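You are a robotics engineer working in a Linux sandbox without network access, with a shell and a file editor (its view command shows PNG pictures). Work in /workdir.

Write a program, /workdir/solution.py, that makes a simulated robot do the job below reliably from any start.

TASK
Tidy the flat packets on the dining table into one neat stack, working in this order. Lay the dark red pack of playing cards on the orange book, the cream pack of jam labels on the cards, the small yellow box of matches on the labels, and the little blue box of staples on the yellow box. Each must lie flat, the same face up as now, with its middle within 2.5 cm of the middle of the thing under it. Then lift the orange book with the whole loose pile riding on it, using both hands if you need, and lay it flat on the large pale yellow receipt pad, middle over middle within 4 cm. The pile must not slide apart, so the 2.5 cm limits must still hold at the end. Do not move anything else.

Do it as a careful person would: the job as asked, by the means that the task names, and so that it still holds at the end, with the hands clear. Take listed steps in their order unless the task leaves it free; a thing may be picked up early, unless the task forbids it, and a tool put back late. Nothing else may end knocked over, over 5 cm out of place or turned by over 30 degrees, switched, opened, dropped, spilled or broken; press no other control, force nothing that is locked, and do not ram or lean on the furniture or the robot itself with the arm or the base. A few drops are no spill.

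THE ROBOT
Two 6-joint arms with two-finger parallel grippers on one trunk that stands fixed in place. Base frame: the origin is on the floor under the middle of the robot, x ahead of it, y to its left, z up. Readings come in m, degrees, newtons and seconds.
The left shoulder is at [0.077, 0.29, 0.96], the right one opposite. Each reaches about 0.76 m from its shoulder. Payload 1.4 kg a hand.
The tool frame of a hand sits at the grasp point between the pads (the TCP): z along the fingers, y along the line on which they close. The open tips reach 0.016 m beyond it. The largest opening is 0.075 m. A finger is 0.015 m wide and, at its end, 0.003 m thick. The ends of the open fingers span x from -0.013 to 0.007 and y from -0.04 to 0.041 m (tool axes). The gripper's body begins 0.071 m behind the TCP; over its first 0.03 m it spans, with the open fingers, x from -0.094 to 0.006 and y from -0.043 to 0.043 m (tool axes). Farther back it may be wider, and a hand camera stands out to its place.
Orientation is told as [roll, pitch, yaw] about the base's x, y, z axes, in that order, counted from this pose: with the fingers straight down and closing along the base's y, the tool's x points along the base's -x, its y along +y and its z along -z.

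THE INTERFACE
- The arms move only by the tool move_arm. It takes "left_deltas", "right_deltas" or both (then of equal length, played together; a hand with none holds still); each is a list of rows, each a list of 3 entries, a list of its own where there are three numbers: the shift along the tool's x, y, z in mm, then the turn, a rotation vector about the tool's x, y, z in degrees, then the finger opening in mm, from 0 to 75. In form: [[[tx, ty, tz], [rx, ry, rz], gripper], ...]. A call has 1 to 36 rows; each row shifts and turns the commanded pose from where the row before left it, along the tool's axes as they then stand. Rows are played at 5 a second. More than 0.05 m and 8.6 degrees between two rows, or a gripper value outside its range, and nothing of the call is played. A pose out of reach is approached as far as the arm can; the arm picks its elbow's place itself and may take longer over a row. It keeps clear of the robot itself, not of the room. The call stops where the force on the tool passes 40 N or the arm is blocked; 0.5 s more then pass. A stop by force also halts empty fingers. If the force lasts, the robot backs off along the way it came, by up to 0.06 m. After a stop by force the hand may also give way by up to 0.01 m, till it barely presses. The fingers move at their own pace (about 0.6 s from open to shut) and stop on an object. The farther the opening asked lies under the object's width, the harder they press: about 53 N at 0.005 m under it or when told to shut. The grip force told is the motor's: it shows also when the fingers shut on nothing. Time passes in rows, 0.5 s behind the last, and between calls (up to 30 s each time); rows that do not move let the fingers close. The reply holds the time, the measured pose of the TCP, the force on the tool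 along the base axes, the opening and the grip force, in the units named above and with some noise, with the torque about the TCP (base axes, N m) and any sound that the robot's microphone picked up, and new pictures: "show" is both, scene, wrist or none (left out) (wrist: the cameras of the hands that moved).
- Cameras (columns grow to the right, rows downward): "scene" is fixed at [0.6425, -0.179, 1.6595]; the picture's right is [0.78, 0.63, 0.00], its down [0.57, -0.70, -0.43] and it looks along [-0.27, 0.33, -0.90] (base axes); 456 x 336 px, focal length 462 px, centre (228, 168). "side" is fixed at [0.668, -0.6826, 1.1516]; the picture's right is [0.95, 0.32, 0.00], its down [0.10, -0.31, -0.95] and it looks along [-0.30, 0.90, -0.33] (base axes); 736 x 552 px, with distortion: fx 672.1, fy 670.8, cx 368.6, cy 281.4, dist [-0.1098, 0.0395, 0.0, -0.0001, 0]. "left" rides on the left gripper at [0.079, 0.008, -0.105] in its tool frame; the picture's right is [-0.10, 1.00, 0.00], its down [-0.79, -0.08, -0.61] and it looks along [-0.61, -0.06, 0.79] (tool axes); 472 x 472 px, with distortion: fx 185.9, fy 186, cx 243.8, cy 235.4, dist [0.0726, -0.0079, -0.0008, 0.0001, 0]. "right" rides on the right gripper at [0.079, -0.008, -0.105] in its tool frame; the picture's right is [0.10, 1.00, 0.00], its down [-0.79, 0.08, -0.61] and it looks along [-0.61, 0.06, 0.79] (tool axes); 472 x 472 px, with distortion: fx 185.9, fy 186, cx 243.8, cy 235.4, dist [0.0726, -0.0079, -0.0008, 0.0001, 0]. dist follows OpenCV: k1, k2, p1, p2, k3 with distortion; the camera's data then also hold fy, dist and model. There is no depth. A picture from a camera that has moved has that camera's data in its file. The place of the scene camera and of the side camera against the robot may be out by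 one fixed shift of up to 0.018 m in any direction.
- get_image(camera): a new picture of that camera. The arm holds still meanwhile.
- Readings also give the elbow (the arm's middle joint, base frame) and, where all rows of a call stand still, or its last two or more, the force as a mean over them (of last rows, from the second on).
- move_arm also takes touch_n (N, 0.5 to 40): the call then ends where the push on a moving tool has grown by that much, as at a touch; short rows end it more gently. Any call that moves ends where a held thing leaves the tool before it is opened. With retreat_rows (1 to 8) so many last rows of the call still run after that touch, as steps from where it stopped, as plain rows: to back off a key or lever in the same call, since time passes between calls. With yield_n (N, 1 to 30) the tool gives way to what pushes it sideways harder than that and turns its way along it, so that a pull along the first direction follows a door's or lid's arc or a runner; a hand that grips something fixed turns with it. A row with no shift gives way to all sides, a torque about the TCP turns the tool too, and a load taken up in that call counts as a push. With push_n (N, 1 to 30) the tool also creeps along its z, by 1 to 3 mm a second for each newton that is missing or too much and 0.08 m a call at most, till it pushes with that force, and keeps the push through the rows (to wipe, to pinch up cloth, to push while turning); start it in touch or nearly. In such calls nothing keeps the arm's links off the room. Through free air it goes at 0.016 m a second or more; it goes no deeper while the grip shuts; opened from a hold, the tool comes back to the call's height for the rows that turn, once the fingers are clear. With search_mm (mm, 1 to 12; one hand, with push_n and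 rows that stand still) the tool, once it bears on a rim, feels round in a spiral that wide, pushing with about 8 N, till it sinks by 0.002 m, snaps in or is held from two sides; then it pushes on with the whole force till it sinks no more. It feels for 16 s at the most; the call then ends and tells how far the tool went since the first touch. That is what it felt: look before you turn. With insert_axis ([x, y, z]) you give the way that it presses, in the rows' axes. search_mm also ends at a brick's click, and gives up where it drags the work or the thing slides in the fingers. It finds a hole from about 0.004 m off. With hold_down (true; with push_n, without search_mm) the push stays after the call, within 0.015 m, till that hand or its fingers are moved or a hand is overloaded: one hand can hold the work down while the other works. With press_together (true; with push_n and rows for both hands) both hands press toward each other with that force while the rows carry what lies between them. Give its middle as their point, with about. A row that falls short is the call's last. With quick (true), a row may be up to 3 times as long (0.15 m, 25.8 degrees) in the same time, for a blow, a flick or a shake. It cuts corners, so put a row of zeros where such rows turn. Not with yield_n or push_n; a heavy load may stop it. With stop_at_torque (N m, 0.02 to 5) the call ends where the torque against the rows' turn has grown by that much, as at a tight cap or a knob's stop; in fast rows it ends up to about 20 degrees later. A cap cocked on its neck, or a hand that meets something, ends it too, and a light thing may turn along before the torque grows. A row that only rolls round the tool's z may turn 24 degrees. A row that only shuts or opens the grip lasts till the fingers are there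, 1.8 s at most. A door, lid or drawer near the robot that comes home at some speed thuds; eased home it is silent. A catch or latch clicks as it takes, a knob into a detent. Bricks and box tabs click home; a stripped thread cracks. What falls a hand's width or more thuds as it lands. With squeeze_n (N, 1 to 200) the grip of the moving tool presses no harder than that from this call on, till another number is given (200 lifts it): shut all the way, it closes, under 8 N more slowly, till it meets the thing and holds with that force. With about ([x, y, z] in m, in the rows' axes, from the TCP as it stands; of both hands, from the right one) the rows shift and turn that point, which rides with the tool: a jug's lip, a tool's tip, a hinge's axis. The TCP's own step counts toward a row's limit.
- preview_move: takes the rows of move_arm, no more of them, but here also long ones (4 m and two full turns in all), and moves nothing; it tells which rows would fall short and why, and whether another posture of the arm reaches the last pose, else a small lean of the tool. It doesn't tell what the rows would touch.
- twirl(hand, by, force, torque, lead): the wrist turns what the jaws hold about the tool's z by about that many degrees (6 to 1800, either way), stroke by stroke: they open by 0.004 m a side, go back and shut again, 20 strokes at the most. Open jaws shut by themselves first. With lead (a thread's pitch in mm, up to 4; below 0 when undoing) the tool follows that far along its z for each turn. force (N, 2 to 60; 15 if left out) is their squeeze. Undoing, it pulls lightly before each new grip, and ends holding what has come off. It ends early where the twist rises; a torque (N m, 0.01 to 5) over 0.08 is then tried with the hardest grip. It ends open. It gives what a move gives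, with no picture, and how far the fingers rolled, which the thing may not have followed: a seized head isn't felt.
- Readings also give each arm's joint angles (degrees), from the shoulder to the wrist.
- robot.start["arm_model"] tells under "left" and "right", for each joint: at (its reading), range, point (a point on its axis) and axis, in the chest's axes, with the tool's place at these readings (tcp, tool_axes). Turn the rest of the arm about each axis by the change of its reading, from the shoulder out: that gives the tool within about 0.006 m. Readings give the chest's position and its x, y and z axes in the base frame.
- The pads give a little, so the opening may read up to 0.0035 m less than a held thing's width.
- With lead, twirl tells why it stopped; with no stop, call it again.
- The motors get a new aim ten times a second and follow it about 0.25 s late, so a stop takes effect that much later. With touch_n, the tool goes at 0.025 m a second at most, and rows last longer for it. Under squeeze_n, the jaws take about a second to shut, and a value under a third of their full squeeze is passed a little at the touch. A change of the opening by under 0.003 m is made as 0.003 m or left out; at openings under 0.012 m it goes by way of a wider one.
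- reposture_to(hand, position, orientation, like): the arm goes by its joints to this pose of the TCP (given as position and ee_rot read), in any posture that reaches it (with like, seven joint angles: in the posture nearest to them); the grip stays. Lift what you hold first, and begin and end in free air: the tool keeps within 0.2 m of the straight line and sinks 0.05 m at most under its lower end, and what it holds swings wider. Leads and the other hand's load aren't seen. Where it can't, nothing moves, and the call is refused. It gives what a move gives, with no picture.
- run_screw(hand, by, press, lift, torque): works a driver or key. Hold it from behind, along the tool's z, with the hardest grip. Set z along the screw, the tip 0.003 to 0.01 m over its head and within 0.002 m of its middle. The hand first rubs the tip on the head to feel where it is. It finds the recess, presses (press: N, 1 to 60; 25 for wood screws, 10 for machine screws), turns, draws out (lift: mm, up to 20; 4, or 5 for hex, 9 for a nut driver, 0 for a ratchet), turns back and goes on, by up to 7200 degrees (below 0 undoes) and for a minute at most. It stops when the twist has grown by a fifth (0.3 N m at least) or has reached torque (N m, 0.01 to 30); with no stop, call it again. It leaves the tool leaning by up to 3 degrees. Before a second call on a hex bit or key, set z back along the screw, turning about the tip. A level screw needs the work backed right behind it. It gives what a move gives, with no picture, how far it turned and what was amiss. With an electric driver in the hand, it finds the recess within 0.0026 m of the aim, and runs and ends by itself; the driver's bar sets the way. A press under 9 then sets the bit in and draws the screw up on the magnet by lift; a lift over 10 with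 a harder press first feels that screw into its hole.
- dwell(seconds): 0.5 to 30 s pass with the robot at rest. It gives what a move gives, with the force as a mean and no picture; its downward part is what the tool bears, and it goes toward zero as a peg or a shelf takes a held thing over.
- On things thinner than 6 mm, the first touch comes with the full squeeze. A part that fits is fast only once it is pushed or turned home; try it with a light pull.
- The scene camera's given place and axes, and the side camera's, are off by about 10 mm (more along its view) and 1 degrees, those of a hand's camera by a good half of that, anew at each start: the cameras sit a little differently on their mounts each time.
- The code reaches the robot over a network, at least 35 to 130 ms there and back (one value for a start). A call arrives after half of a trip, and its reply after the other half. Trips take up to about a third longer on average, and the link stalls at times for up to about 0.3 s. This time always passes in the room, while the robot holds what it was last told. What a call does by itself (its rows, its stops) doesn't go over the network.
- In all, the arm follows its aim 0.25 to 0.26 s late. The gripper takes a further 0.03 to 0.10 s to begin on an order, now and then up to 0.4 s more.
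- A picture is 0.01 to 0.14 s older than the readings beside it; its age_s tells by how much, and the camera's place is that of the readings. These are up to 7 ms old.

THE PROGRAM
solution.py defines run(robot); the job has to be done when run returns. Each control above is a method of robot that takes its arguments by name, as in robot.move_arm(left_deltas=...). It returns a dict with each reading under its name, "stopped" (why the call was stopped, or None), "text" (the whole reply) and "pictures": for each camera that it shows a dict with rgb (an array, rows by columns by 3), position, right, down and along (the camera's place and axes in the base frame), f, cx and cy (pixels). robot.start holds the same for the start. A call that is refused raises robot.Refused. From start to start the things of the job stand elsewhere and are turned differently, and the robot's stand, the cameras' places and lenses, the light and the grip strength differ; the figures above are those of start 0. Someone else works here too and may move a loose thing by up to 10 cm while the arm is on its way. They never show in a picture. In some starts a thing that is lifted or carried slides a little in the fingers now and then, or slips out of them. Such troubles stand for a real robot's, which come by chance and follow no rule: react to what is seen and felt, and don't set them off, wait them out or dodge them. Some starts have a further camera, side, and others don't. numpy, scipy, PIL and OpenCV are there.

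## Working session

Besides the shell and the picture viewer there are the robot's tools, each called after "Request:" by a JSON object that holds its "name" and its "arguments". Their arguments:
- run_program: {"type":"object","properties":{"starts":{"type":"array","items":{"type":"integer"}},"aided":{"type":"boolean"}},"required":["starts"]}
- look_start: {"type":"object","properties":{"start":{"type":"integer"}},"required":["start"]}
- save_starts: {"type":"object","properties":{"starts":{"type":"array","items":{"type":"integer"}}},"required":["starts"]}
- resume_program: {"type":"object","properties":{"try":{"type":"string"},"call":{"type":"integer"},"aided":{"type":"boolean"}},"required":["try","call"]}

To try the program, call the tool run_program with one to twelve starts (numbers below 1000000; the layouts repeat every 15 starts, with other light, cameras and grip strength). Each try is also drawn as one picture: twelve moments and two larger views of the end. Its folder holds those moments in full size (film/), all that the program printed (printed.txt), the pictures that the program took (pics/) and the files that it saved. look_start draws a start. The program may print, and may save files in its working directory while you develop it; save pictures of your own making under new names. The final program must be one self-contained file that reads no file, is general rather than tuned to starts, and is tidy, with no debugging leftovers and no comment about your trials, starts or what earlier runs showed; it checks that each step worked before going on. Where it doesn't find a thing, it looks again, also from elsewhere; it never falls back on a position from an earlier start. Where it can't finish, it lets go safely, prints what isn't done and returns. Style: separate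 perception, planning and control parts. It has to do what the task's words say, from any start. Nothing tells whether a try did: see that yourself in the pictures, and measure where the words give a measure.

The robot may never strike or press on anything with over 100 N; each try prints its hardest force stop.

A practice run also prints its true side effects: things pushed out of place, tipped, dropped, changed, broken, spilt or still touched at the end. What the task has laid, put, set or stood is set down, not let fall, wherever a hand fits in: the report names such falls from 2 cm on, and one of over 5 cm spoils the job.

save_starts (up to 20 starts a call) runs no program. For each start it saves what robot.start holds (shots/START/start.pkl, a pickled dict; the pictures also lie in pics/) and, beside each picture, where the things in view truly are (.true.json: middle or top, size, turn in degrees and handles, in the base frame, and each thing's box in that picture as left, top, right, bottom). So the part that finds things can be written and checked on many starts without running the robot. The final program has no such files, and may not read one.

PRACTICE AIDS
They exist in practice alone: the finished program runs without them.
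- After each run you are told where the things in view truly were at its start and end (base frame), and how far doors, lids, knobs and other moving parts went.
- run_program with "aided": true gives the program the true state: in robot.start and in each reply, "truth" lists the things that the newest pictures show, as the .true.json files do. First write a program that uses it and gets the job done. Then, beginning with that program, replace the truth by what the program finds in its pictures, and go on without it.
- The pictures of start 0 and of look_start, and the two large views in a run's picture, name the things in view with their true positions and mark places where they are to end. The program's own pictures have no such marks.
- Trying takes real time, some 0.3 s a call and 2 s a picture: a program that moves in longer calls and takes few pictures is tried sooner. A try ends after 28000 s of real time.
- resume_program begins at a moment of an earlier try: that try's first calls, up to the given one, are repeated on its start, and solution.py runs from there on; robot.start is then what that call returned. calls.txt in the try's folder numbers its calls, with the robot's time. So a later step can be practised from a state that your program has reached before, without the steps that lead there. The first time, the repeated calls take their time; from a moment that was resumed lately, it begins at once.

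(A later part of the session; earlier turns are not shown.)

Request:
{"name": "run_program", "arguments": {"starts": [3,5,16,22], "aided": true}}

```text
start 3: the program ran to its end; ended at 852 s after 517 calls; force stops 1, the hardest at 40 N; side effects: pad of rent receipts was pushed out of place; cookery book confitures was dropped, not set down; cookery book confitures doesn't lie flat; confitures cookery book was let fall 7 cm into its place; picture: runs/011_start3/film.png
truly, at the start (base frame, m): pack of playing cards middle [0.377, 0.278, 0.758], turned 180.0 degrees; confitures cookery book middle [0.57, -0.09, 0.808], turned 90.0 degrees; pack of jam labels middle [0.489, -0.244, 0.754], turned -153.0 degrees; box of matches middle [0.406, 0.09, 0.76], turned -87.0 degrees; box of staples middle [0.413, -0.019, 0.757], turned -58.0 degrees; pad of rent receipts middle [0.64, 0.13, 0.829], turned 180.0 degrees; pains cookery book middle [0.57, -0.06, 0.77], turned 90.0 degrees
truly, at the end (base frame, m): pack of playing cards middle [0.64, 0.275, 0.785], turned -175.0 degrees; confitures cookery book middle [0.657, -0.2, 0.793], turned 90.0 degrees; pack of jam labels middle [0.631, 0.306, 0.777], turned -90.0 degrees; box of matches middle [0.617, 0.321, 0.783], turned -127.0 degrees; box of staples middle [0.597, 0.397, 0.757], turned 0.0 degrees; pad of rent receipts middle [0.615, 0.065, 0.829], turned -179.0 degrees; black lead middle [0.578, -0.378, 0.752]; laptop lid middle [0.618, -0.499, 0.776], turned to -0.0 degrees (shut 0.0, open 130.0); black laptop middle [0.618, -0.505, 0.76], turned -3.0 degrees; teaspoon middle [0.64, 0.558, 0.754], turned -100.0 degrees; torch button middle [0.65, 0.364, 0.77], slid to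 -0.0 (shut 0.0, open 0.002)
truly, parts that move: laptop lid turns from 0 (shut) to 130 (open) degrees: -0 at the start, -0 to -0 on the way, -0 at the end; torch button slides from 0 (shut) to 2 (open) mm: -0 at the start, -0 to -0 on the way, -0 at the end; red display book cover turns from 0 (shut) to 170 (open) degrees: -0 at the start, -0 to -0 on the way, -0 at the end; torch crank turns from 0 (shut) to 360 (open) degrees: 0 at the start, 0 to 0.3 on the way, 0.3 at the end
Setback: a move was stopped in row 8 (right hand): the held thing left the tool; the commanded pose is now the measured one.
Setback: a move was stopped in row 2 (right hand): the force on the tool passed its limit at 40 N (the readings are from after the stop); the commanded pose is now the measured one.
Setback: a move was stopped in row 2 (right hand): the held thing left the tool; the commanded pose is now the measured one.
Setback: a move was stopped in row 17 (right hand): the held thing left the tool; the commanded pose is now the measured one.

start 5: the program ran to its end; ended at 603 s after 341 calls; force stops 0; side effects: none; picture: runs/011_start5/film.png
truly, at the start (base frame, m): pack of playing cards middle [0.414, 0.261, 0.758], turned -180.0 degrees; confitures cookery book middle [0.57, -0.04, 0.808], turned 90.0 degrees; pack of jam labels middle [0.392, -0.081, 0.754], turned -90.0 degrees; box of matches middle [0.397, 0.112, 0.76], turned 42.0 degrees; box of staples middle [0.382, 0.018, 0.757], turned 51.0 degrees; pad of rent receipts middle [0.64, 0.18, 0.829], turned 180.0 degrees; pains cookery book middle [0.57, -0.01, 0.77], turned 90.0 degrees; conserves cookery book middle [0.64, 0.18, 0.803], turned 92.0 degrees; red display book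 cover middle [0.63, 0.206, 0.782], turned to -0.0 degrees (shut 0.0, open 170.0); red display book middle [0.63, 0.198, 0.765], turned -90.0 degrees; black lead middle [0.578, -0.328, 0.752]; torch button middle [0.649, 0.41, 0.77], slid to -0.0 (shut 0.0, open 0.002)
truly, at the end (base frame, m): pack of playing cards middle [0.604, 0.181, 0.879], turned -108.0 degrees; confitures cookery book middle [0.613, 0.178, 0.853], turned 1.0 degrees; pack of jam labels middle [0.606, 0.183, 0.891], turned 162.0 degrees; box of matches middle [0.599, 0.185, 0.905], turned -17.0 degrees; box of staples middle [0.603, 0.185, 0.923], turned -17.0 degrees; pad of rent receipts middle [0.64, 0.18, 0.829], turned 180.0 degrees; laptop lid middle [0.618, -0.449, 0.776], turned to -0.0 degrees (shut 0.0, open 130.0); black lead middle [0.578, -0.328, 0.752]; black laptop middle [0.618, -0.455, 0.76], turned -3.0 degrees; torch button middle [0.649, 0.41, 0.77], slid to -0.0 (shut 0.0, open 0.002); teaspoon middle [0.64, 0.609, 0.754], turned -100.0 degrees
truly, parts that move: red display book cover turns from 0 (shut) to 170 (open) degrees: -0 at the start, -0 to -0 on the way, -0 at the end; torch button slides from 0 (shut) to 2 (open) mm: -0 at the start, -0 to -0 on the way, -0 at the end; laptop lid turns from 0 (shut) to 130 (open) degrees: -0 at the start, -0 to -0 on the way, -0 at the end; torch crank turns from 0 (shut) to 360 (open) degrees: 0 at the start, 0 to 0 on the way, 0 at the end
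Setback: the pack of jam labels is not where it was.
Setback: a move was stopped in row 5 (right hand): the held thing left the tool; the commanded pose is now the measured one.

start 16: the program ran to its end; ended at 536 s after 273 calls; force stops 4, the hardest at 40 N; side effects: none; picture: runs/011_start16/film.png
truly, at the start (base frame, m): pack of playing cards middle [0.36, 0.282, 0.758], turned 180.0 degrees; confitures cookery book middle [0.57, -0.09, 0.808], turned 90.0 degrees; pack of jam labels middle [0.446, -0.195, 0.754], turned -170.0 degrees; box of matches middle [0.417, 0.092, 0.76], turned -180.0 degrees; box of staples middle [0.399, -0.001, 0.757], turned -138.0 degrees; pad of rent receipts middle [0.64, 0.13, 0.829], turned 180.0 degrees; pains cookery book middle [0.57, -0.06, 0.77], turned 90.0 degrees; black lead middle [0.578, -0.378, 0.752]; teaspoon middle [0.64, 0.558, 0.754], turned -100.0 degrees; torch button middle [0.649, 0.36, 0.77], slid to -0.0 (shut 0.0, open 0.002)
truly, at the end (base frame, m): pack of playing cards middle [0.57, -0.09, 0.834], turned -119.0 degrees; confitures cookery book middle [0.571, -0.09, 0.808], turned 90.0 degrees; pack of jam labels middle [0.569, -0.089, 0.846], turned 151.0 degrees; box of matches middle [0.417, 0.092, 0.76], turned -180.0 degrees; box of staples middle [0.399, -0.001, 0.757], turned -138.0 degrees; pad of rent receipts middle [0.64, 0.13, 0.829], turned 180.0 degrees; black lead middle [0.578, -0.378, 0.752]; laptop lid middle [0.618, -0.499, 0.776], turned to -0.0 degrees (shut 0.0, open 130.0); black laptop middle [0.618, -0.505, 0.76], turned -3.0 degrees; teaspoon middle [0.64, 0.558, 0.754], turned -100.0 degrees; torch button middle [0.649, 0.36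, 0.77], slid to -0.0 (shut 0.0, open 0.002)
truly, parts that move: torch button slides from 0 (shut) to 2 (open) mm: -0 at the start, -0 to -0 on the way, -0 at the end; laptop lid turns from 0 (shut) to 130 (open) degrees: -0 at the start, -0 to -0 on the way, -0 at the end; red display book cover turns from 0 (shut) to 170 (open) degrees: -0 at the start, -0 to -0 on the way, -0 at the end; torch crank turns from 0 (shut) to 360 (open) degrees: 0 at the start, 0 to 0 on the way, 0 at the end
Setback: a move was stopped in row 3 (right hand): the force on the tool passed its limit at 40 N (the readings are from after the stop); the commanded pose is now the measured one.
Setback: a move was stopped in row 31 (right hand): the force on the tool passed its limit at 40 N (the readings are from after the stop); the commanded pose is now the measured one.
Setback: a move was stopped in row 36 (right hand): the force on the tool passed its limit at 40 N (the readings are from after the stop); the commanded pose is now the measured one.
Setback: a move was stopped in row 3 (right hand): the force on the tool passed its limit at 40 N (the readings are from after the stop); the commanded pose is now the measured one.

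start 22: the program ran to its end; ended at 656 s after 271 calls; force stops 0; side effects: none; picture: runs/011_start22/film.png
truly, at the start (base frame, m): pack of playing cards middle [0.356, 0.352, 0.758], turned 180.0 degrees; confitures cookery book middle [0.57, -0.04, 0.808], turned 90.0 degrees; pack of jam labels middle [0.452, -0.176, 0.754], turned -180.0 degrees; box of matches middle [0.406, 0.206, 0.76], turned 35.0 degrees; box of staples middle [0.351, 0.007, 0.757], turned -69.0 degrees; pad of rent receipts middle [0.64, 0.18, 0.829], turned 180.0 degrees; pains cookery book middle [0.57, -0.01, 0.77], turned 90.0 degrees; red display book cover middle [0.63, 0.206, 0.782], turned to -0.0 degrees (shut 0.0, open 170.0); conserves cookery book middle [0.64, 0.18, 0.803], turned 92.0 degrees; red display book middle [0.63, 0.198, 0.765], turned -90.0 degrees; black lead middle [0.578, -0.328, 0.752]; torch button middle [0.649, 0.41, 0.77], slid to -0.0 (shut 0.0, open 0.002)
truly, at the end (base frame, m): pack of playing cards middle [0.57, -0.191, 0.758], turned 121.0 degrees; confitures cookery book middle [0.57, -0.04, 0.808], turned 91.0 degrees; pack of jam labels middle [0.571, -0.19, 0.77], turned -149.0 degrees; box of matches middle [0.406, 0.206, 0.76], turned 35.0 degrees; box of staples middle [0.351, 0.007, 0.757], turned -69.0 degrees; pad of rent receipts middle [0.64, 0.18, 0.829], turned 180.0 degrees; laptop lid middle [0.618, -0.449, 0.776], turned to -0.0 degrees (shut 0.0, open 130.0); black laptop middle [0.618, -0.455, 0.76], turned -3.0 degrees; black lead middle [0.578, -0.328, 0.752]; torch button middle [0.649, 0.41, 0.77], slid to -0.0 (shut 0.0, open 0.002); teaspoon middle [0.64, 0.608, 0.754], turned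 -100.0 degrees
truly, parts that move: red display book cover turns from 0 (shut) to 170 (open) degrees: -0 at the start, -0 to -0 on the way, -0 at the end; torch button slides from 0 (shut) to 2 (open) mm: -0 at the start, -0 to -0 on the way, -0 at the end; laptop lid turns from 0 (shut) to 130 (open) degrees: -0 at the start, -0 to -0 on the way, -0 at the end; torch crank turns from 0 (shut) to 360 (open) degrees: 0 at the start, 0 to 0 on the way, 0 at the end
Setback: a move was stopped in row 5 (right hand): the held thing left the tool; the commanded pose is now the measured one.
Setback: the pack of playing cards is not where it was.
Setback: the fingers did not close on the pack of playing cards.
Setback: the fingers did not close on the pack of playing cards.
```

```bash
cd /workdir/runs; ls -d 011*; cut -c1-330 011_start3/log.txt
```

```text
011_start16
011_start22
011_start3
011_start5
[18] scene book [ 0.57  -0.088  0.808] 0 [0 2]; pad [0.644 0.132 0.829] -90 [4 2]; cream [0.64  0.131 0.803] 0 [0 1]; binder [0.639 0.155 0.766] 0 ; lower [ 0.574 -0.059  0.77 ] 0 [4 1]; laptop [ 0.623 -0.495  0.765] -3 ; cards [0.379 0.281 0.758] 90 [2 3]; labels [ 0.496 -0.245  0.754] 27 [ 7 -1]; matches [0.409 0.091 0.76 ] -8
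[19] pick pack of playing cards left lean 0.0 width 0.06
[23]   sight l cards q 1.96 seen 1.00 [0.379 0.279 0.755] yaw 90 tilt 0.0 err [ 2.   0.5 -2.8] truetilt 0
[23]   gauge [0.404 2.614 2.823]
[26]   sight l cards q 1.82 seen 1.00 [0.379 0.281 0.759] yaw 90 tilt 0.0 err [2.4 3.5 0.9] truetilt 0
[26]   gauge [ 0.044 -0.311 -0.912]
[37] lay pack of playing cards on None [0.394 0.218 0.758] 75.0
[39]   held l cards q 1.75 seen 0.81 [0.395 0.218 0.835] yaw 76 tilt 1.0 err [2.5 1.1 3.4] truetilt 5
[39]   in hand [ 0.466 -0.519 -5.877] 1.1691 0.0598
[42]   held l cards q 2.01 seen 0.81 [0.395 0.22  0.77 ] yaw 74 tilt 4.1 err [3.  3.  0.5] truetilt 5
[42]   in hand [-0.227  0.964 -2.886] 3.3946 0.0598
[55]   sight l cards q 2.07 seen 1.00 [0.396 0.217 0.757] yaw 75 tilt 0.0 err [ 2.9  3.4 -1.4] truetilt 0
[56] pick pack of playing cards right lean 35.0 width 0.06
[61]   sight r cards q 1.96 seen 1.00 [0.393 0.221 0.756] yaw 75 tilt 0.0 err [-0.1  7.2 -1.9] truetilt 0
[61]   gauge [ 3.04  -3.747  1.946]
[66]   sight r cards q 1.46 seen 1.00 [0.397 0.217 0.759] yaw 74 tilt 0.0 err [3.5 2.8 1.5] truetilt 0
[66]   gauge [-0.616  0.581 -1.47 ]
[80] lay pack of playing cards on orange book [ 0.57  -0.088  0.834] 0.1634
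[83]   held r cards q 1.87 seen 0.74 [ 0.567 -0.086  0.876] yaw 1 tilt 1.5 err [ 7.  -3.5 -0.3] truetilt 1
[83]   in hand [ 0.1    0.085 -1.99 ] 0.3646 0.0598
[83]   sight r book q 2.15 seen 0.47 [ 0.575 -0.093  0.808] yaw 0 tilt 0.0 err [ 5.4 -3.3  0.2] truetilt 90
[83]   gauge [-5.339  4.933 -0.163]
[87]   held r cards q 1.88 seen 0.74 [ 0.57  -0.089  0.848] yaw 0 tilt 0.6 err [ 1.3  1.3 -1.9] truetilt 0
[87]   in hand [0.143 0.155 0.129] 0.4164 0.0598
[100]   sight r cards q 2.24 seen 1.00 [ 0.57  -0.087  0.832] yaw -0 tilt 0.0 err [-0.2  3.7 -2.1] truetilt 0
[100] pick pack of jam labels right lean 25.0 width 0.06
[104]   sight r labels q 2.16 seen 1.00 [ 0.491 -0.246  0.751] yaw 27 tilt 0.0 err [ 2.  -1.6 -2.6] truetilt 0
[104]   gauge [4.952 0.614 2.609]
[107]   sight r labels q 2.09 seen 1.00 [ 0.495 -0.245  0.753] yaw 27 tilt 0.0 err [ 5.9 -0.7 -1.2] truetilt 0
[107]   gauge [ 1.074 -0.271  1.214]
[119] lay pack of jam labels on pack of playing cards [ 0.57  -0.087  0.846] -0.0386
[121]   held r labels q 2.09 seen 0.78 [ 0.571 -0.086  0.902] yaw 0 tilt 0.4 err [ 6.4  1.  -0.6] truetilt 0
[121]   in hand [ 2.097  0.3   -0.402] 0.2583 0.0589
[121]   sight r cards q 2.12 seen 0.65 [ 0.575 -0.09   0.833] yaw -0 tilt 0.0 err [ 5.2  1.1 -1.4] truetilt 0
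[121]   gauge [-5.376  2.679  1.396]
[126]   held r labels q 2.16 seen 0.78 [ 0.573 -0.086  0.87 ] yaw 0 tilt 0.5 err [2.1 2.3 0.9] truetilt 1
[126]   in hand [-0.251  0.059  0.109] 0.165 0.0589
[141]   sight r labels q 2.38 seen 1.00 [ 0.568 -0.087  0.847] yaw 0 tilt 0.0 err [0.1 2.3 1. ] truetilt 0
[141] pick box of matches right lean 25.0 width 0.05
[145]   sight r matches q 1.84 seen 1.00 [0.405 0.094 0.761] yaw -87 tilt 0.0 err [-0.7  4.5  0.6] truetilt 0
[145]   gauge [ 3.823 -3.168 -0.609]
[149]   sight r matches q 1.78 seen 1.00 [0.408 0.092 0.76 ] yaw -87 tilt 0.0 err [ 2.   2.2 -0.3] truetilt 0
[149]   gauge [ 1.059 -0.915  0.346]
[161] Setback: a move was stopped in row 8 (right hand): the held thing left the tool; the commanded pose is now the measured one.
[179] scene book [ 0.573 -0.089  0.808] 0 [3 1]; pad [0.647 0.132 0.829] -90 [7 2]; cream [0.643 0.132 0.803] 0 [3 2]; binder [0.64  0.156 0.766] 0 ; lower [ 0.571 -0.057  0.77 ] 0 [1 3]; laptop [ 0.626 -0.498  0.765] -3 ; staples [ 0.418 -0.019  0.758] -57 [5 0]; cards [ 0.572 -0.088  0.834] -0 [2 3]; labels [ 0.578 -0.092  0.8
[179] pick box of matches right lean 25.0 width 0.05
[184]   sight r matches q 1.92 seen 1.00 [0.407 0.093 0.759] yaw -87 tilt 0.0 err [ 2.2  0.8 -0.9] truetilt 0
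[184]   gauge [ 2.133 -0.401  0.927]
[189]   sight r matches q 1.78 seen 1.00 [0.408 0.094 0.761] yaw -87 tilt 0.0 err [2.9 1.6 0.9] truetilt 0
[189]   gauge [ 1.473 -1.243 -0.855]
[206] lay box of matches on pack of jam labels [ 0.578 -0.092  0.86 ] 179.93
[208]   held r matches q 1.83 seen 0.62 [ 0.575 -0.089  0.919] yaw -179 tilt 0.6 err [ 9.  -3.4  0.5] truetilt 1
[208]   in hand [-0.548 -0.017  0.737] 0.7202 0.049
[208]   sight r labels q 2.34 seen 0.75 [ 0.576 -0.092  0.847] yaw 0 tilt 0.0 err [ 7.6 -3.5  1.1] truetilt 0
[208]   gauge [ 2.779  0.172 -1.054]
[213]   held r matches q 1.95 seen 0.62 [ 0.576 -0.094  0.871] yaw 180 tilt 1.8 err [10.  -2.6  1.6] truetilt 0
[213]   in hand [ 0.127 -0.043  0.725] 2.1111 0.049
[225]   sight r matches q 2.25 seen 1.00 [ 0.581 -0.09   0.858] yaw -179 tilt 0.0 err [10.7 -0.2 -1.7] truetilt 0
[225] pick box of staples right lean 25.0 width 0.035
[229]   sight r staples q 2.07 seen 1.00 [ 0.419 -0.023  0.756] yaw -58 tilt 0.0 err [ 5.6 -4.1 -0.9] truetilt 0
[229]   gauge [-0.452  3.651  1.427]
[234]   sight r staples q 2.04 seen 0.96 [ 0.419 -0.022  0.758] yaw -58 tilt 0.0 err [ 6.4 -2.7  0.6] truetilt 0
[234]   gauge [-1.327  2.253 -0.15 ]
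[247] lay box of staples on box of matches [ 0.581 -0.09   0.878] 0.8275
[250]   held r staples q 1.93 seen 0.57 [ 0.569 -0.098  0.907] yaw 1 tilt 6.0 err [17.3  1.9  5.8] truetilt 5
[250]   in hand [-0.169 -0.082  0.658] 0.7836 0.0347
[250]   sight r matches q 1.97 seen 0.51 [ 0.587 -0.088  0.866] yaw -179 tilt 0.0 err [16.9  2.1  6. ] truetilt 0
[250]   gauge [-6.226 -2.248 -6.016]
[255]   held r staples q 1.90 seen 0.57 [ 0.582 -0.09   0.894] yaw 0 tilt 0.2 err [ 4.5 -0.9 -0.5] truetilt 1
[255]   in hand [-0.757 -0.175  0.417] 0.6493 0.0347
[270]   sight r staples q 2.09 seen 1.00 [ 0.587 -0.088  0.876] yaw 2 tilt 0.0 err [ 9.7  1.3 -0.5] truetilt 0
[271] Setback: a move was stopped in row 2 (right hand): the force on the tool passed its limit at 40 N (the readings are from after the stop); the commanded pose is now the measured one.
[290] scene book [ 0.572 -0.09   0.808] 0 [2 0]; pad [0.646 0.132 0.829] -90 [6 2]; cream [0.642 0.132 0.803] 0 [2 2]; binder [0.64  0.156 0.766] 0 ; lower [ 0.574 -0.059  0.77 ] 0 [4 1]; laptop [ 0.626 -0.5    0.765] -3 ; cards [ 0.578 -0.092  0.834] -0 [ 8 -1]; labels [ 0.584 -0.096  0.846] 0 [16 -7]; matches [ 0.571 -0.091  0
[290] pick box of staples right lean 30.0 width 0.035
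[294]   sight r staples q 2.16 seen 1.00 [ 0.583 -0.093  0.875] yaw 1 tilt 0.0 err [ 6.4 -3.6 -1.7] truetilt 0
[294]   gauge [ 6.596 -3.525  2.224]
[298]   sight r staples q 2.17 seen 1.00 [ 0.585 -0.093  0.877] yaw 2 tilt 0.0 err [ 8.  -3.7  0.4] truetilt 0
[298]   gauge [ 4.914 -3.522  0.054]
[310] lay box of staples on box of matches [ 0.571 -0.091  0.878] 0.5482
[312]   held r staples q 1.76 seen 0.60 [ 0.568 -0.091  0.923] yaw 0 tilt 0.9 err [12.  -5.1  1.1] truetilt 1
[312]   in hand [-1.172 -0.136 -1.653] 1.1823 0.0345
[312]   sight r matches q 2.17 seen 0.75 [ 0.583 -0.095  0.857] yaw 0 tilt 0.0 err [14.2 -4.9 -2.7] truetilt 0
[312]   gauge [-11.8     4.311   2.713]
[315]   held r staples q 1.95 seen 0.57 [ 0.573 -0.091  0.891] yaw 1 tilt 0.8 err [ 2.4 -2.6  1.8] truetilt 2
[315]   in hand [-0.068  0.187 -0.208] 0.792 0.0345
[329]   sight r staples q 2.18 seen 1.00 [ 0.574 -0.09   0.878] yaw 1 tilt 0.0 err [ 1.9 -1.7  0.6] truetilt 0
[334]   sight l book q 1.97 seen 0.86 [ 0.577 -0.085  0.811] yaw -0 tilt 0.0 err [7.4 4.5 2.7] truetilt 90
[334]   gauge [-5.085 -4.579 -2.677]
[334]   sight l pad q 2.09 seen 1.00 [0.645 0.131 0.83 ] yaw -90 tilt 0.0 err [4.9 0.8 0.9] truetilt 0
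[334]   glance l cream q 2.11 seen 0.63 [0.64  0.129 0.807] yaw 0 tilt 0.0 err [-0.5 -0.5  3.7] truetilt 90
[334]   glance l matches q 1.43 seen 0.72 [ 0.563 -0.082  0.858] yaw 0 tilt 0.0 err [-8.   8.4 -1.8] truetilt 0
[334]   glance l staples q 1.92 seen 1.00 [ 0.581 -0.091  0.874] yaw 1 tilt 0.0 err [ 8.9 -3.3 -2.9] truetilt 0
[334] scene book [ 0.572 -0.09   0.808] -0 [2 0]; pad [0.645 0.131 0.829] -90 [5 1]; cream [0.64  0.129 0.803] 0 [ 0 -1]; binder [0.64  0.156 0.766] 0 ; lower [ 0.574 -0.059  0.77 ] 0 [4 1]; laptop [ 0.626 -0.5    0.765] -3 ; cards [ 0.578 -0.092  0.834] -0 [ 8 -1]; labels [ 0.584 -0.096  0.846] 0 [15 -7]; matches [ 0.571 -0.091
[334] book plan rooms -5.6964 3.113 headings [75.0, -71.0] yaw 0.0 offset [-0.022 -0.006  0.024]
[340]   sight l book q 1.55 seen 0.54 [ 0.578 -0.088  0.807] yaw 0 tilt 0.0 err [ 7.7  1.6 -0.9] truetilt 90
[340]   gauge [-5.367 -1.685  0.905]
[346]   sight r book q 1.64 seen 0.59 [ 0.572 -0.089  0.806] yaw 0 tilt 0.0 err [ 2.3  0.5 -1.9] truetilt 90
[346]   gauge [-0.007 -0.619  1.903]
[351]   sight r book q 1.56 seen 0.76 [ 0.573 -0.086  0.809] yaw 1 tilt 0.0 err [3.3 3.9 1.4] truetilt 90
[351]   gauge [-0.957 -3.98  -1.378]
[371]    carry [ 0.576 -0.091  0.824] [-1.074 -1.348  0.307] aim [ 0.571 -0.09   0.818] [1.217 0.611 0.38 ] [(0.0359, [-3.0, 67.0, 100.0, -77.0, 10.0, 85.0])]
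[372]   watch l book q 1.39 seen 0.88 [ 0.573 -0.091  0.822] yaw 0 tilt 1.4 err [ 0.7 -2.5 -0.7] truetilt 91
[372]   watch [-2.882 -0.803 -2.147] [-1.077 -0.829 -0.003] believed [-1.074 -1.348  0.307]
[373]    carry [ 0.581 -0.091  0.851] [-0.56   0.378 -0.009] aim [ 0.582 -0.089  0.854] [1.807 1.061 0.378] [(0.0359, [-3.0, 63.0, 101.0, -74.0, 10.0, 88.0])]
[374]    carry [ 0.584 -0.09   0.854] [-0.329  1.349 -0.313] aim [ 0.585 -0.088  0.862] [2.024 0.913 0.385] [(0.0359, [-3.0, 63.0, 100.0, -74.0, 11.0, 89.0])]
[375]    carry [ 0.585 -0.09   0.858] [ 0.004  1.466 -0.519] aim [ 0.585 -0.088  0.867] [2.202 0.17  0.57 ] [(0.0359, [-3.0, 63.0, 101.0, -75.0, 11.0, 90.0])]
[376]   watch l book q 1.43 seen 0.96 [ 0.584 -0.089  0.859] yaw -0 tilt 3.6 err [ 0.9 -0.7  1.5] truetilt 88
[376]   watch [-0.891  1.682  0.198] [ 1.882  3.023 -0.184] believed [ 0.004  1.466 -0.519]
[377]    carry [ 0.591 -0.089  0.897] [ 0.939 -0.23   0.58 ] aim [ 0.593 -0.09   0.901] [ 0.985 -1.759  0.721] [(0.0359, [-3.0, 56.0, 100.0, -68.0, 10.0, 87.0])]
[378]   watch l book q 1.70 seen 1.00 [ 0.593 -0.089  0.896] yaw 1 tilt 1.3 err [ 2.7 -1.4  0.1] truetilt 91
[378]   watch [ 1.644 -0.421 -1.298] [-0.861 -0.93   1.062] believed [ 0.939 -0.23   0.58 ]
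[380]   watch l book q 1.59 seen 1.00 [ 0.592 -0.091  0.897] yaw -0 tilt 1.7 err [ 2.  -2.8  0.6] truetilt 91
[380]   watch [-0.759 -1.424  0.548] [-0.849 -1.474 -0.471] believed [-0.861 -0.93   1.062]
[386]   watch l book q 1.64 seen 0.85 [ 0.594 -0.091  0.9  ] yaw 1 tilt 2.4 err [ 2.9 -2.8  2.3] truetilt 92
[386]   watch [ 1.176 -0.241  2.183] [-1.621 -1.75   1.17 ] believed [-1.138 -1.472 -0.386]
[387]   watch r book q 1.47 seen 0.83 [ 0.593 -0.091  0.9  ] yaw 1 tilt 1.5 err [ 1.9 -3.4  1.5] truetilt 92
[387]   watch [-1.488 -2.904 -1.256] [-1.103 -1.021  0.654] believed [-1.487 -1.406  1.374]
[388]    carry [ 0.597 -0.058  0.9  ] [-1.264 -1.674  0.298] aim [ 0.598 -0.054  0.9  ] [ 0.985 -1.759  0.721] [(0.0359, [1.0, 56.0, 100.0, -67.0, 15.0, 85.0]), (0.0359, [15.0, 63.0, 91.0, -66.0, 34.0, 88.0])]
[389]    carry [ 0.603 -0.019  0.899] [-0.994 -1.505  0.411] aim [ 0.604 -0.015  0.897] [ 1.259 -1.247  0.782] [(0.0359, [6.0, 58.0, 96.0, -66.0, 19.0, 87.0]), (0.0359, [10.0, 63.0, 92.0, -66.0, 30.0, 88.0])]
[390]    carry [0.607 0.017 0.899] [-0.804 -1.056  0.222] aim [0.609 0.021 0.894] [ 1.485 -0.744  0.73 ] [(0.0359, [10.0, 59.0, 94.0, -65.0, 24.0, 87.0]), (0.0359, [6.0, 63.0, 92.0, -66.0, 25.0, 89.0])]
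[391]    carry [0.612 0.052 0.898] [-0.255 -1.053  0.146] aim [0.615 0.057 0.89 ] [ 1.683 -0.423  0.723] [(0.0359, [14.0, 62.0, 89.0, -64.0, 28.0, 89.0]), (0.0359, [2.0, 63.0, 91.0, -64.0, 21.0, 88.0])]
[392]    carry [0.619 0.089 0.896] [-0.04  -0.556  0.2  ] aim [0.621 0.094 0.886] [ 1.718 -0.015  0.699] [(0.0359, [18.0, 65.0, 83.0, -61.0, 32.0, 89.0]), (0.0359, [-3.0, 64.0, 88.0, -62.0, 17.0, 88.0])]
[393]    carry [0.622 0.126 0.893] [ 0.125 -0.217  0.451] aim [0.625 0.13  0.884] [1.733 0.176 0.627] [(0.0359, [21.0, 68.0, 76.0, -58.0, 35.0, 90.0]), (0.0359, [-7.0, 65.0, 85.0, -59.0, 13.0, 87.0])]
[394]   watch l book q 1.70 seen 0.85 [0.627 0.128 0.892] yaw -1 tilt 1.2 err [3.8 1.5 0.8] truetilt 91
[394]   watch [ 4.21   1.01  -1.067] [-0.296 -1.12  -0.602] believed [ 0.135 -0.382  0.366]
[395]   watch r book q 1.45 seen 0.79 [0.627 0.124 0.893] yaw 0 tilt 0.6 err [ 3.6 -1.6  2.1] truetilt 91
[395]   watch [-1.91  -3.844  2.156] [-0.079 -0.6    0.198] believed [-0.509 -1.163 -0.654]
[396]    carry [0.625 0.125 0.868] [-0.19  -0.387  0.094] aim [0.621 0.13  0.854] [1.763 0.397 0.551] [(0.0359, [22.0, 72.0, 75.0, -60.0, 35.0, 90.0]), (0.0359, [-7.0, 70.0, 84.0, -62.0, 13.0, 87.0])]
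[397]    carry [0.625 0.125 0.868] [-0.08  -1.393 -0.044] aim [0.619 0.13  0.849] [1.806 0.483 0.529] [(0.0359, [22.0, 72.0, 75.0, -61.0, 35.0, 89.0]), (0.0359, [-7.0, 70.0, 83.0, -64.0, 13.0, 88.0])]
[398]    carry [0.624 0.125 0.867] [ 0.204 -1.905 -0.128] aim [0.617 0.13  0.844] [1.853 1.248 0.541] [(0.0359, [22.0, 73.0, 75.0, -63.0, 36.0, 89.0]), (0.0359, [-7.0, 70.0, 83.0, -63.0, 13.0, 87.0])]
[429]   sight l book q 2.23 seen 0.83 [0.602 0.1   0.855] yaw 5 tilt 0.0 err [1.1 0.5 1.5] truetilt 90
[429]   glance l matches q 0.57 seen 0.77 [0.584 0.126 0.905] yaw 5 tilt 0.0 err [ -33.2 -194.5  121.5] truetilt 36
[429]   glance l staples q 0.05 seen 1.00 [0.614 0.091 0.923] yaw 1 tilt 0.0 err [  17.3 -305.5  165.5] truetilt 0
[429] scene book [0.602 0.1   0.853] 5 [1 0]; pad [0.645 0.131 0.829] -90 [  6 -13]; cream [0.64  0.129 0.803] 0 [ 0 -1]; binder [0.64  0.156 0.766] 0 ; lower [ 0.574 -0.059  0.77 ] 0 [4 1]; laptop [ 0.626 -0.5    0.765] -3 ; cards [0.608 0.099 0.879] 4 [ -32 -175]; labels [0.614 0.095 0.891] 4 [ -17 -210]; matches [0.601 0.1   
[433]   sight l book q 2.25 seen 0.88 [0.603 0.1   0.854] yaw 5 tilt 0.0 err [ 1.7 -0.5  1.3] truetilt 90
[433]   gauge [-0.551  0.974 -1.31 ]
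[433]   sight l pad q 1.59 seen 0.24 [0.643 0.145 0.829] yaw -93 tilt 0.0 err [ 4.   1.  -0.4] truetilt 0
[433]   glance l matches q 0.54 seen 0.77 [0.581 0.125 0.905] yaw 5 tilt 0.0 err [ -35.9 -195.4  121.4] truetilt 36
[433]   glance l staples q 0.03 seen 1.00 [0.611 0.091 0.923] yaw 1 tilt 0.0 err [  14.  -305.8  165.5] truetilt 0
[433] scene book [0.602 0.1   0.853] 5 [1 0]; pad [0.643 0.145 0.829] -93 [4 1]; cream [0.64  0.129 0.803] 0 [ 0 -1]; binder [0.64  0.156 0.766] 0 ; lower [ 0.574 -0.059  0.77 ] 0 [4 1]; laptop [ 0.626 -0.5    0.765] -3 ; cards [0.608 0.099 0.879] 4 [ -32 -175]; labels [0.614 0.095 0.891] 4 [ -17 -210]; matches [0.601 0.1   0.90
[433] book plan rooms 10.1024 8.8503 headings [75.0, -65.0] yaw 0.0 offset [-0.022 -0.006  0.024]
[439]   sight l book q 1.58 seen 0.67 [0.603 0.101 0.854] yaw 4 tilt 0.0 err [1.6 1.3 0.7] truetilt 90
[439]   gauge [-0.472 -0.849 -0.666]
[445]   sight r book q 1.57 seen 0.61 [0.608 0.106 0.853] yaw 5 tilt 0.0 err [ 7.   6.2 -0.4] truetilt 90
[445]   gauge [-5.838 -5.754  0.416]
[447]   sight r book q 1.56 seen 0.80 [0.603 0.108 0.855] yaw 6 tilt 0.0 err [2.1 7.6 1.5] truetilt 90
[447]   gauge [-0.941 -7.082 -1.53 ]
[465]    carry [0.604 0.102 0.873] [-0.204 -1.866  5.701] aim [0.599 0.1   0.855] [0.655 1.796 4.453] [(0.0359, [19.0, 71.0, 75.0, -60.0, 28.0, 89.0])]
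[466]    carry [0.602 0.102 0.875] [ 0.252 -1.842  6.1  ] aim [0.597 0.098 0.85 ] [0.759 2.896 4.551] [(0.0359, [19.0, 71.0, 75.0, -61.0, 27.0, 90.0])]
[467]   watch l book q 1.63 seen 0.95 [0.604 0.103 0.871] yaw 7 tilt 1.7 err [ 4.5 -0.9  0.3] truetilt 91
[467]   watch [ 2.245  1.218 -4.08 ] [ 0.217 -1.728  7.226] believed [ 0.252 -1.842  6.1  ]
[468]    carry [0.608 0.102 0.886] [ 0.417 -2.092  6.64 ] aim [0.605 0.097 0.863] [0.662 3.976 2.913] [(0.0359, [19.0, 69.0, 76.0, -60.0, 28.0, 90.0])]
[469]    carry [0.611 0.101 0.885] [ 0.507 -0.51   5.589] aim [0.609 0.096 0.861] [0.424 5.277 1.648] [(0.0359, [19.0, 69.0, 76.0, -60.0, 29.0, 91.0])]
[470]   watch l book q 1.72 seen 0.99 [0.608 0.103 0.885] yaw 5 tilt 0.2 err [ 3.2 -0.3  1.1] truetilt 90
[470]   watch [-3.206  1.236 -0.18 ] [ 0.231 -0.072  5.305] believed [ 0.507 -0.51   5.589]
[471]    carry [0.618 0.103 0.893] [-0.011  0.697  4.986] aim [0.623 0.094 0.869] [0.343 5.302 1.385] [(0.0359, [19.0, 69.0, 73.0, -56.0, 29.0, 91.0])]
[472]   watch l book q 1.69 seen 1.00 [0.617 0.104 0.894] yaw 5 tilt 0.7 err [ 3.2 -0.7  0.9] truetilt 89
[472]   watch [-1.017  1.542  0.709] [0.014 0.674 5.023] believed [-0.011  0.697  4.986]
[476]   watch l book q 1.75 seen 1.00 [0.617 0.102 0.894] yaw 5 tilt 0.8 err [ 2.7 -3.   0.3] truetilt 89
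[476]   watch [-0.568 -2.241  0.439] [0.191 0.727 4.793] believed [0.014 0.674 5.023]
[482]   watch l book q 1.69 seen 0.85 [0.618 0.102 0.895] yaw 5 tilt 1.1 err [ 3.3 -2.9 -0.2] truetilt 89
[482]   watch [0.57  0.349 1.053] [0.058 1.125 4.799] believed [0.164 1.1   4.668]
[483]   watch r book q 1.44 seen 0.82 [0.619 0.098 0.896] yaw 5 tilt 1.0 err [ 3.7 -6.9  1. ] truetilt 89
[483]   watch [ 0.372 -5.967  1.598] [-0.384  0.939  5.375] believed [-0.107  1.37   5.142]
[484]    carry [0.62  0.116 0.903] [ 0.013 -0.261  4.038] aim [0.624 0.114 0.867] [ 0.537  5.002 -0.282] [(0.0359, [21.0, 69.0, 72.0, -56.0, 32.0, 91.0]), (0.0359, [-5.0, 56.0, 101.0, -63.0, 24.0, 85.0])]
[485]    carry [0.622 0.14  0.898] [ 0.082 -0.681  1.492] aim [0.625 0.136 0.858] [ 0.642  5.158 -2.899] [(0.0359, [24.0, 70.0, 71.0, -56.0, 38.0, 91.0]), (0.0359, [-9.0, 59.0, 96.0, -61.0, 18.0, 84.0])]
[486]   watch l book q 1.72 seen 0.85 [0.622 0.144 0.898] yaw 1 tilt 0.8 err [ 3.2 -0.1  0.1] truetilt 91
[486]   watch [ 0.738  3.646 -0.688] [ 0.44  -0.642  0.951] believed [ 0.004 -0.811  1.481]
[487]   watch r book q 1.32 seen 0.80 [0.623 0.142 0.9  ] yaw 1 tilt 0.7 err [ 4.3 -2.5  1.9] truetilt 91
[487]   watch [ 0.757 -2.596  1.052] [ 0.369 -0.612  1.312] believed [ 0.54  -0.806  0.75 ]
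[488]    carry [0.625 0.141 0.874] [ 0.708 -2.581  0.492] aim [0.623 0.134 0.821] [ 0.461  5.491 -3.644] [(0.0359, [24.0, 75.0, 68.0, -60.0, 39.0, 90.0]), (0.0359, [-9.0, 65.0, 92.0, -65.0, 17.0, 84.0])]
[489]    carry [0.625 0.14  0.874] [ 0.683 -3.609  0.096] aim [0.619 0.132 0.81 ] [-0.016  7.083 -3.978] [(0.0359, [24.0, 75.0, 69.0, -61.0, 39.0, 90.0]), (0.0359, [-9.0, 66.0, 92.0, -67.0, 17.0, 85.0])]
[490]    carry [0.625 0.14  0.874] [ 0.678 -3.375 -0.063] aim [0.615 0.131 0.799] [-0.532  9.387 -4.068] [(0.0359, [24.0, 75.0, 69.0, -61.0, 39.0, 90.0]), (0.0359, [-9.0, 66.0, 91.0, -67.0, 17.0, 86.0])]
[507] Setback: a move was stopped in row 2 (right hand): the held thing left the tool; the commanded pose is now the measured one.
[514] Setback: a move was stopped in row 17 (right hand): the held thing left the tool; the commanded pose is now the measured one.
```

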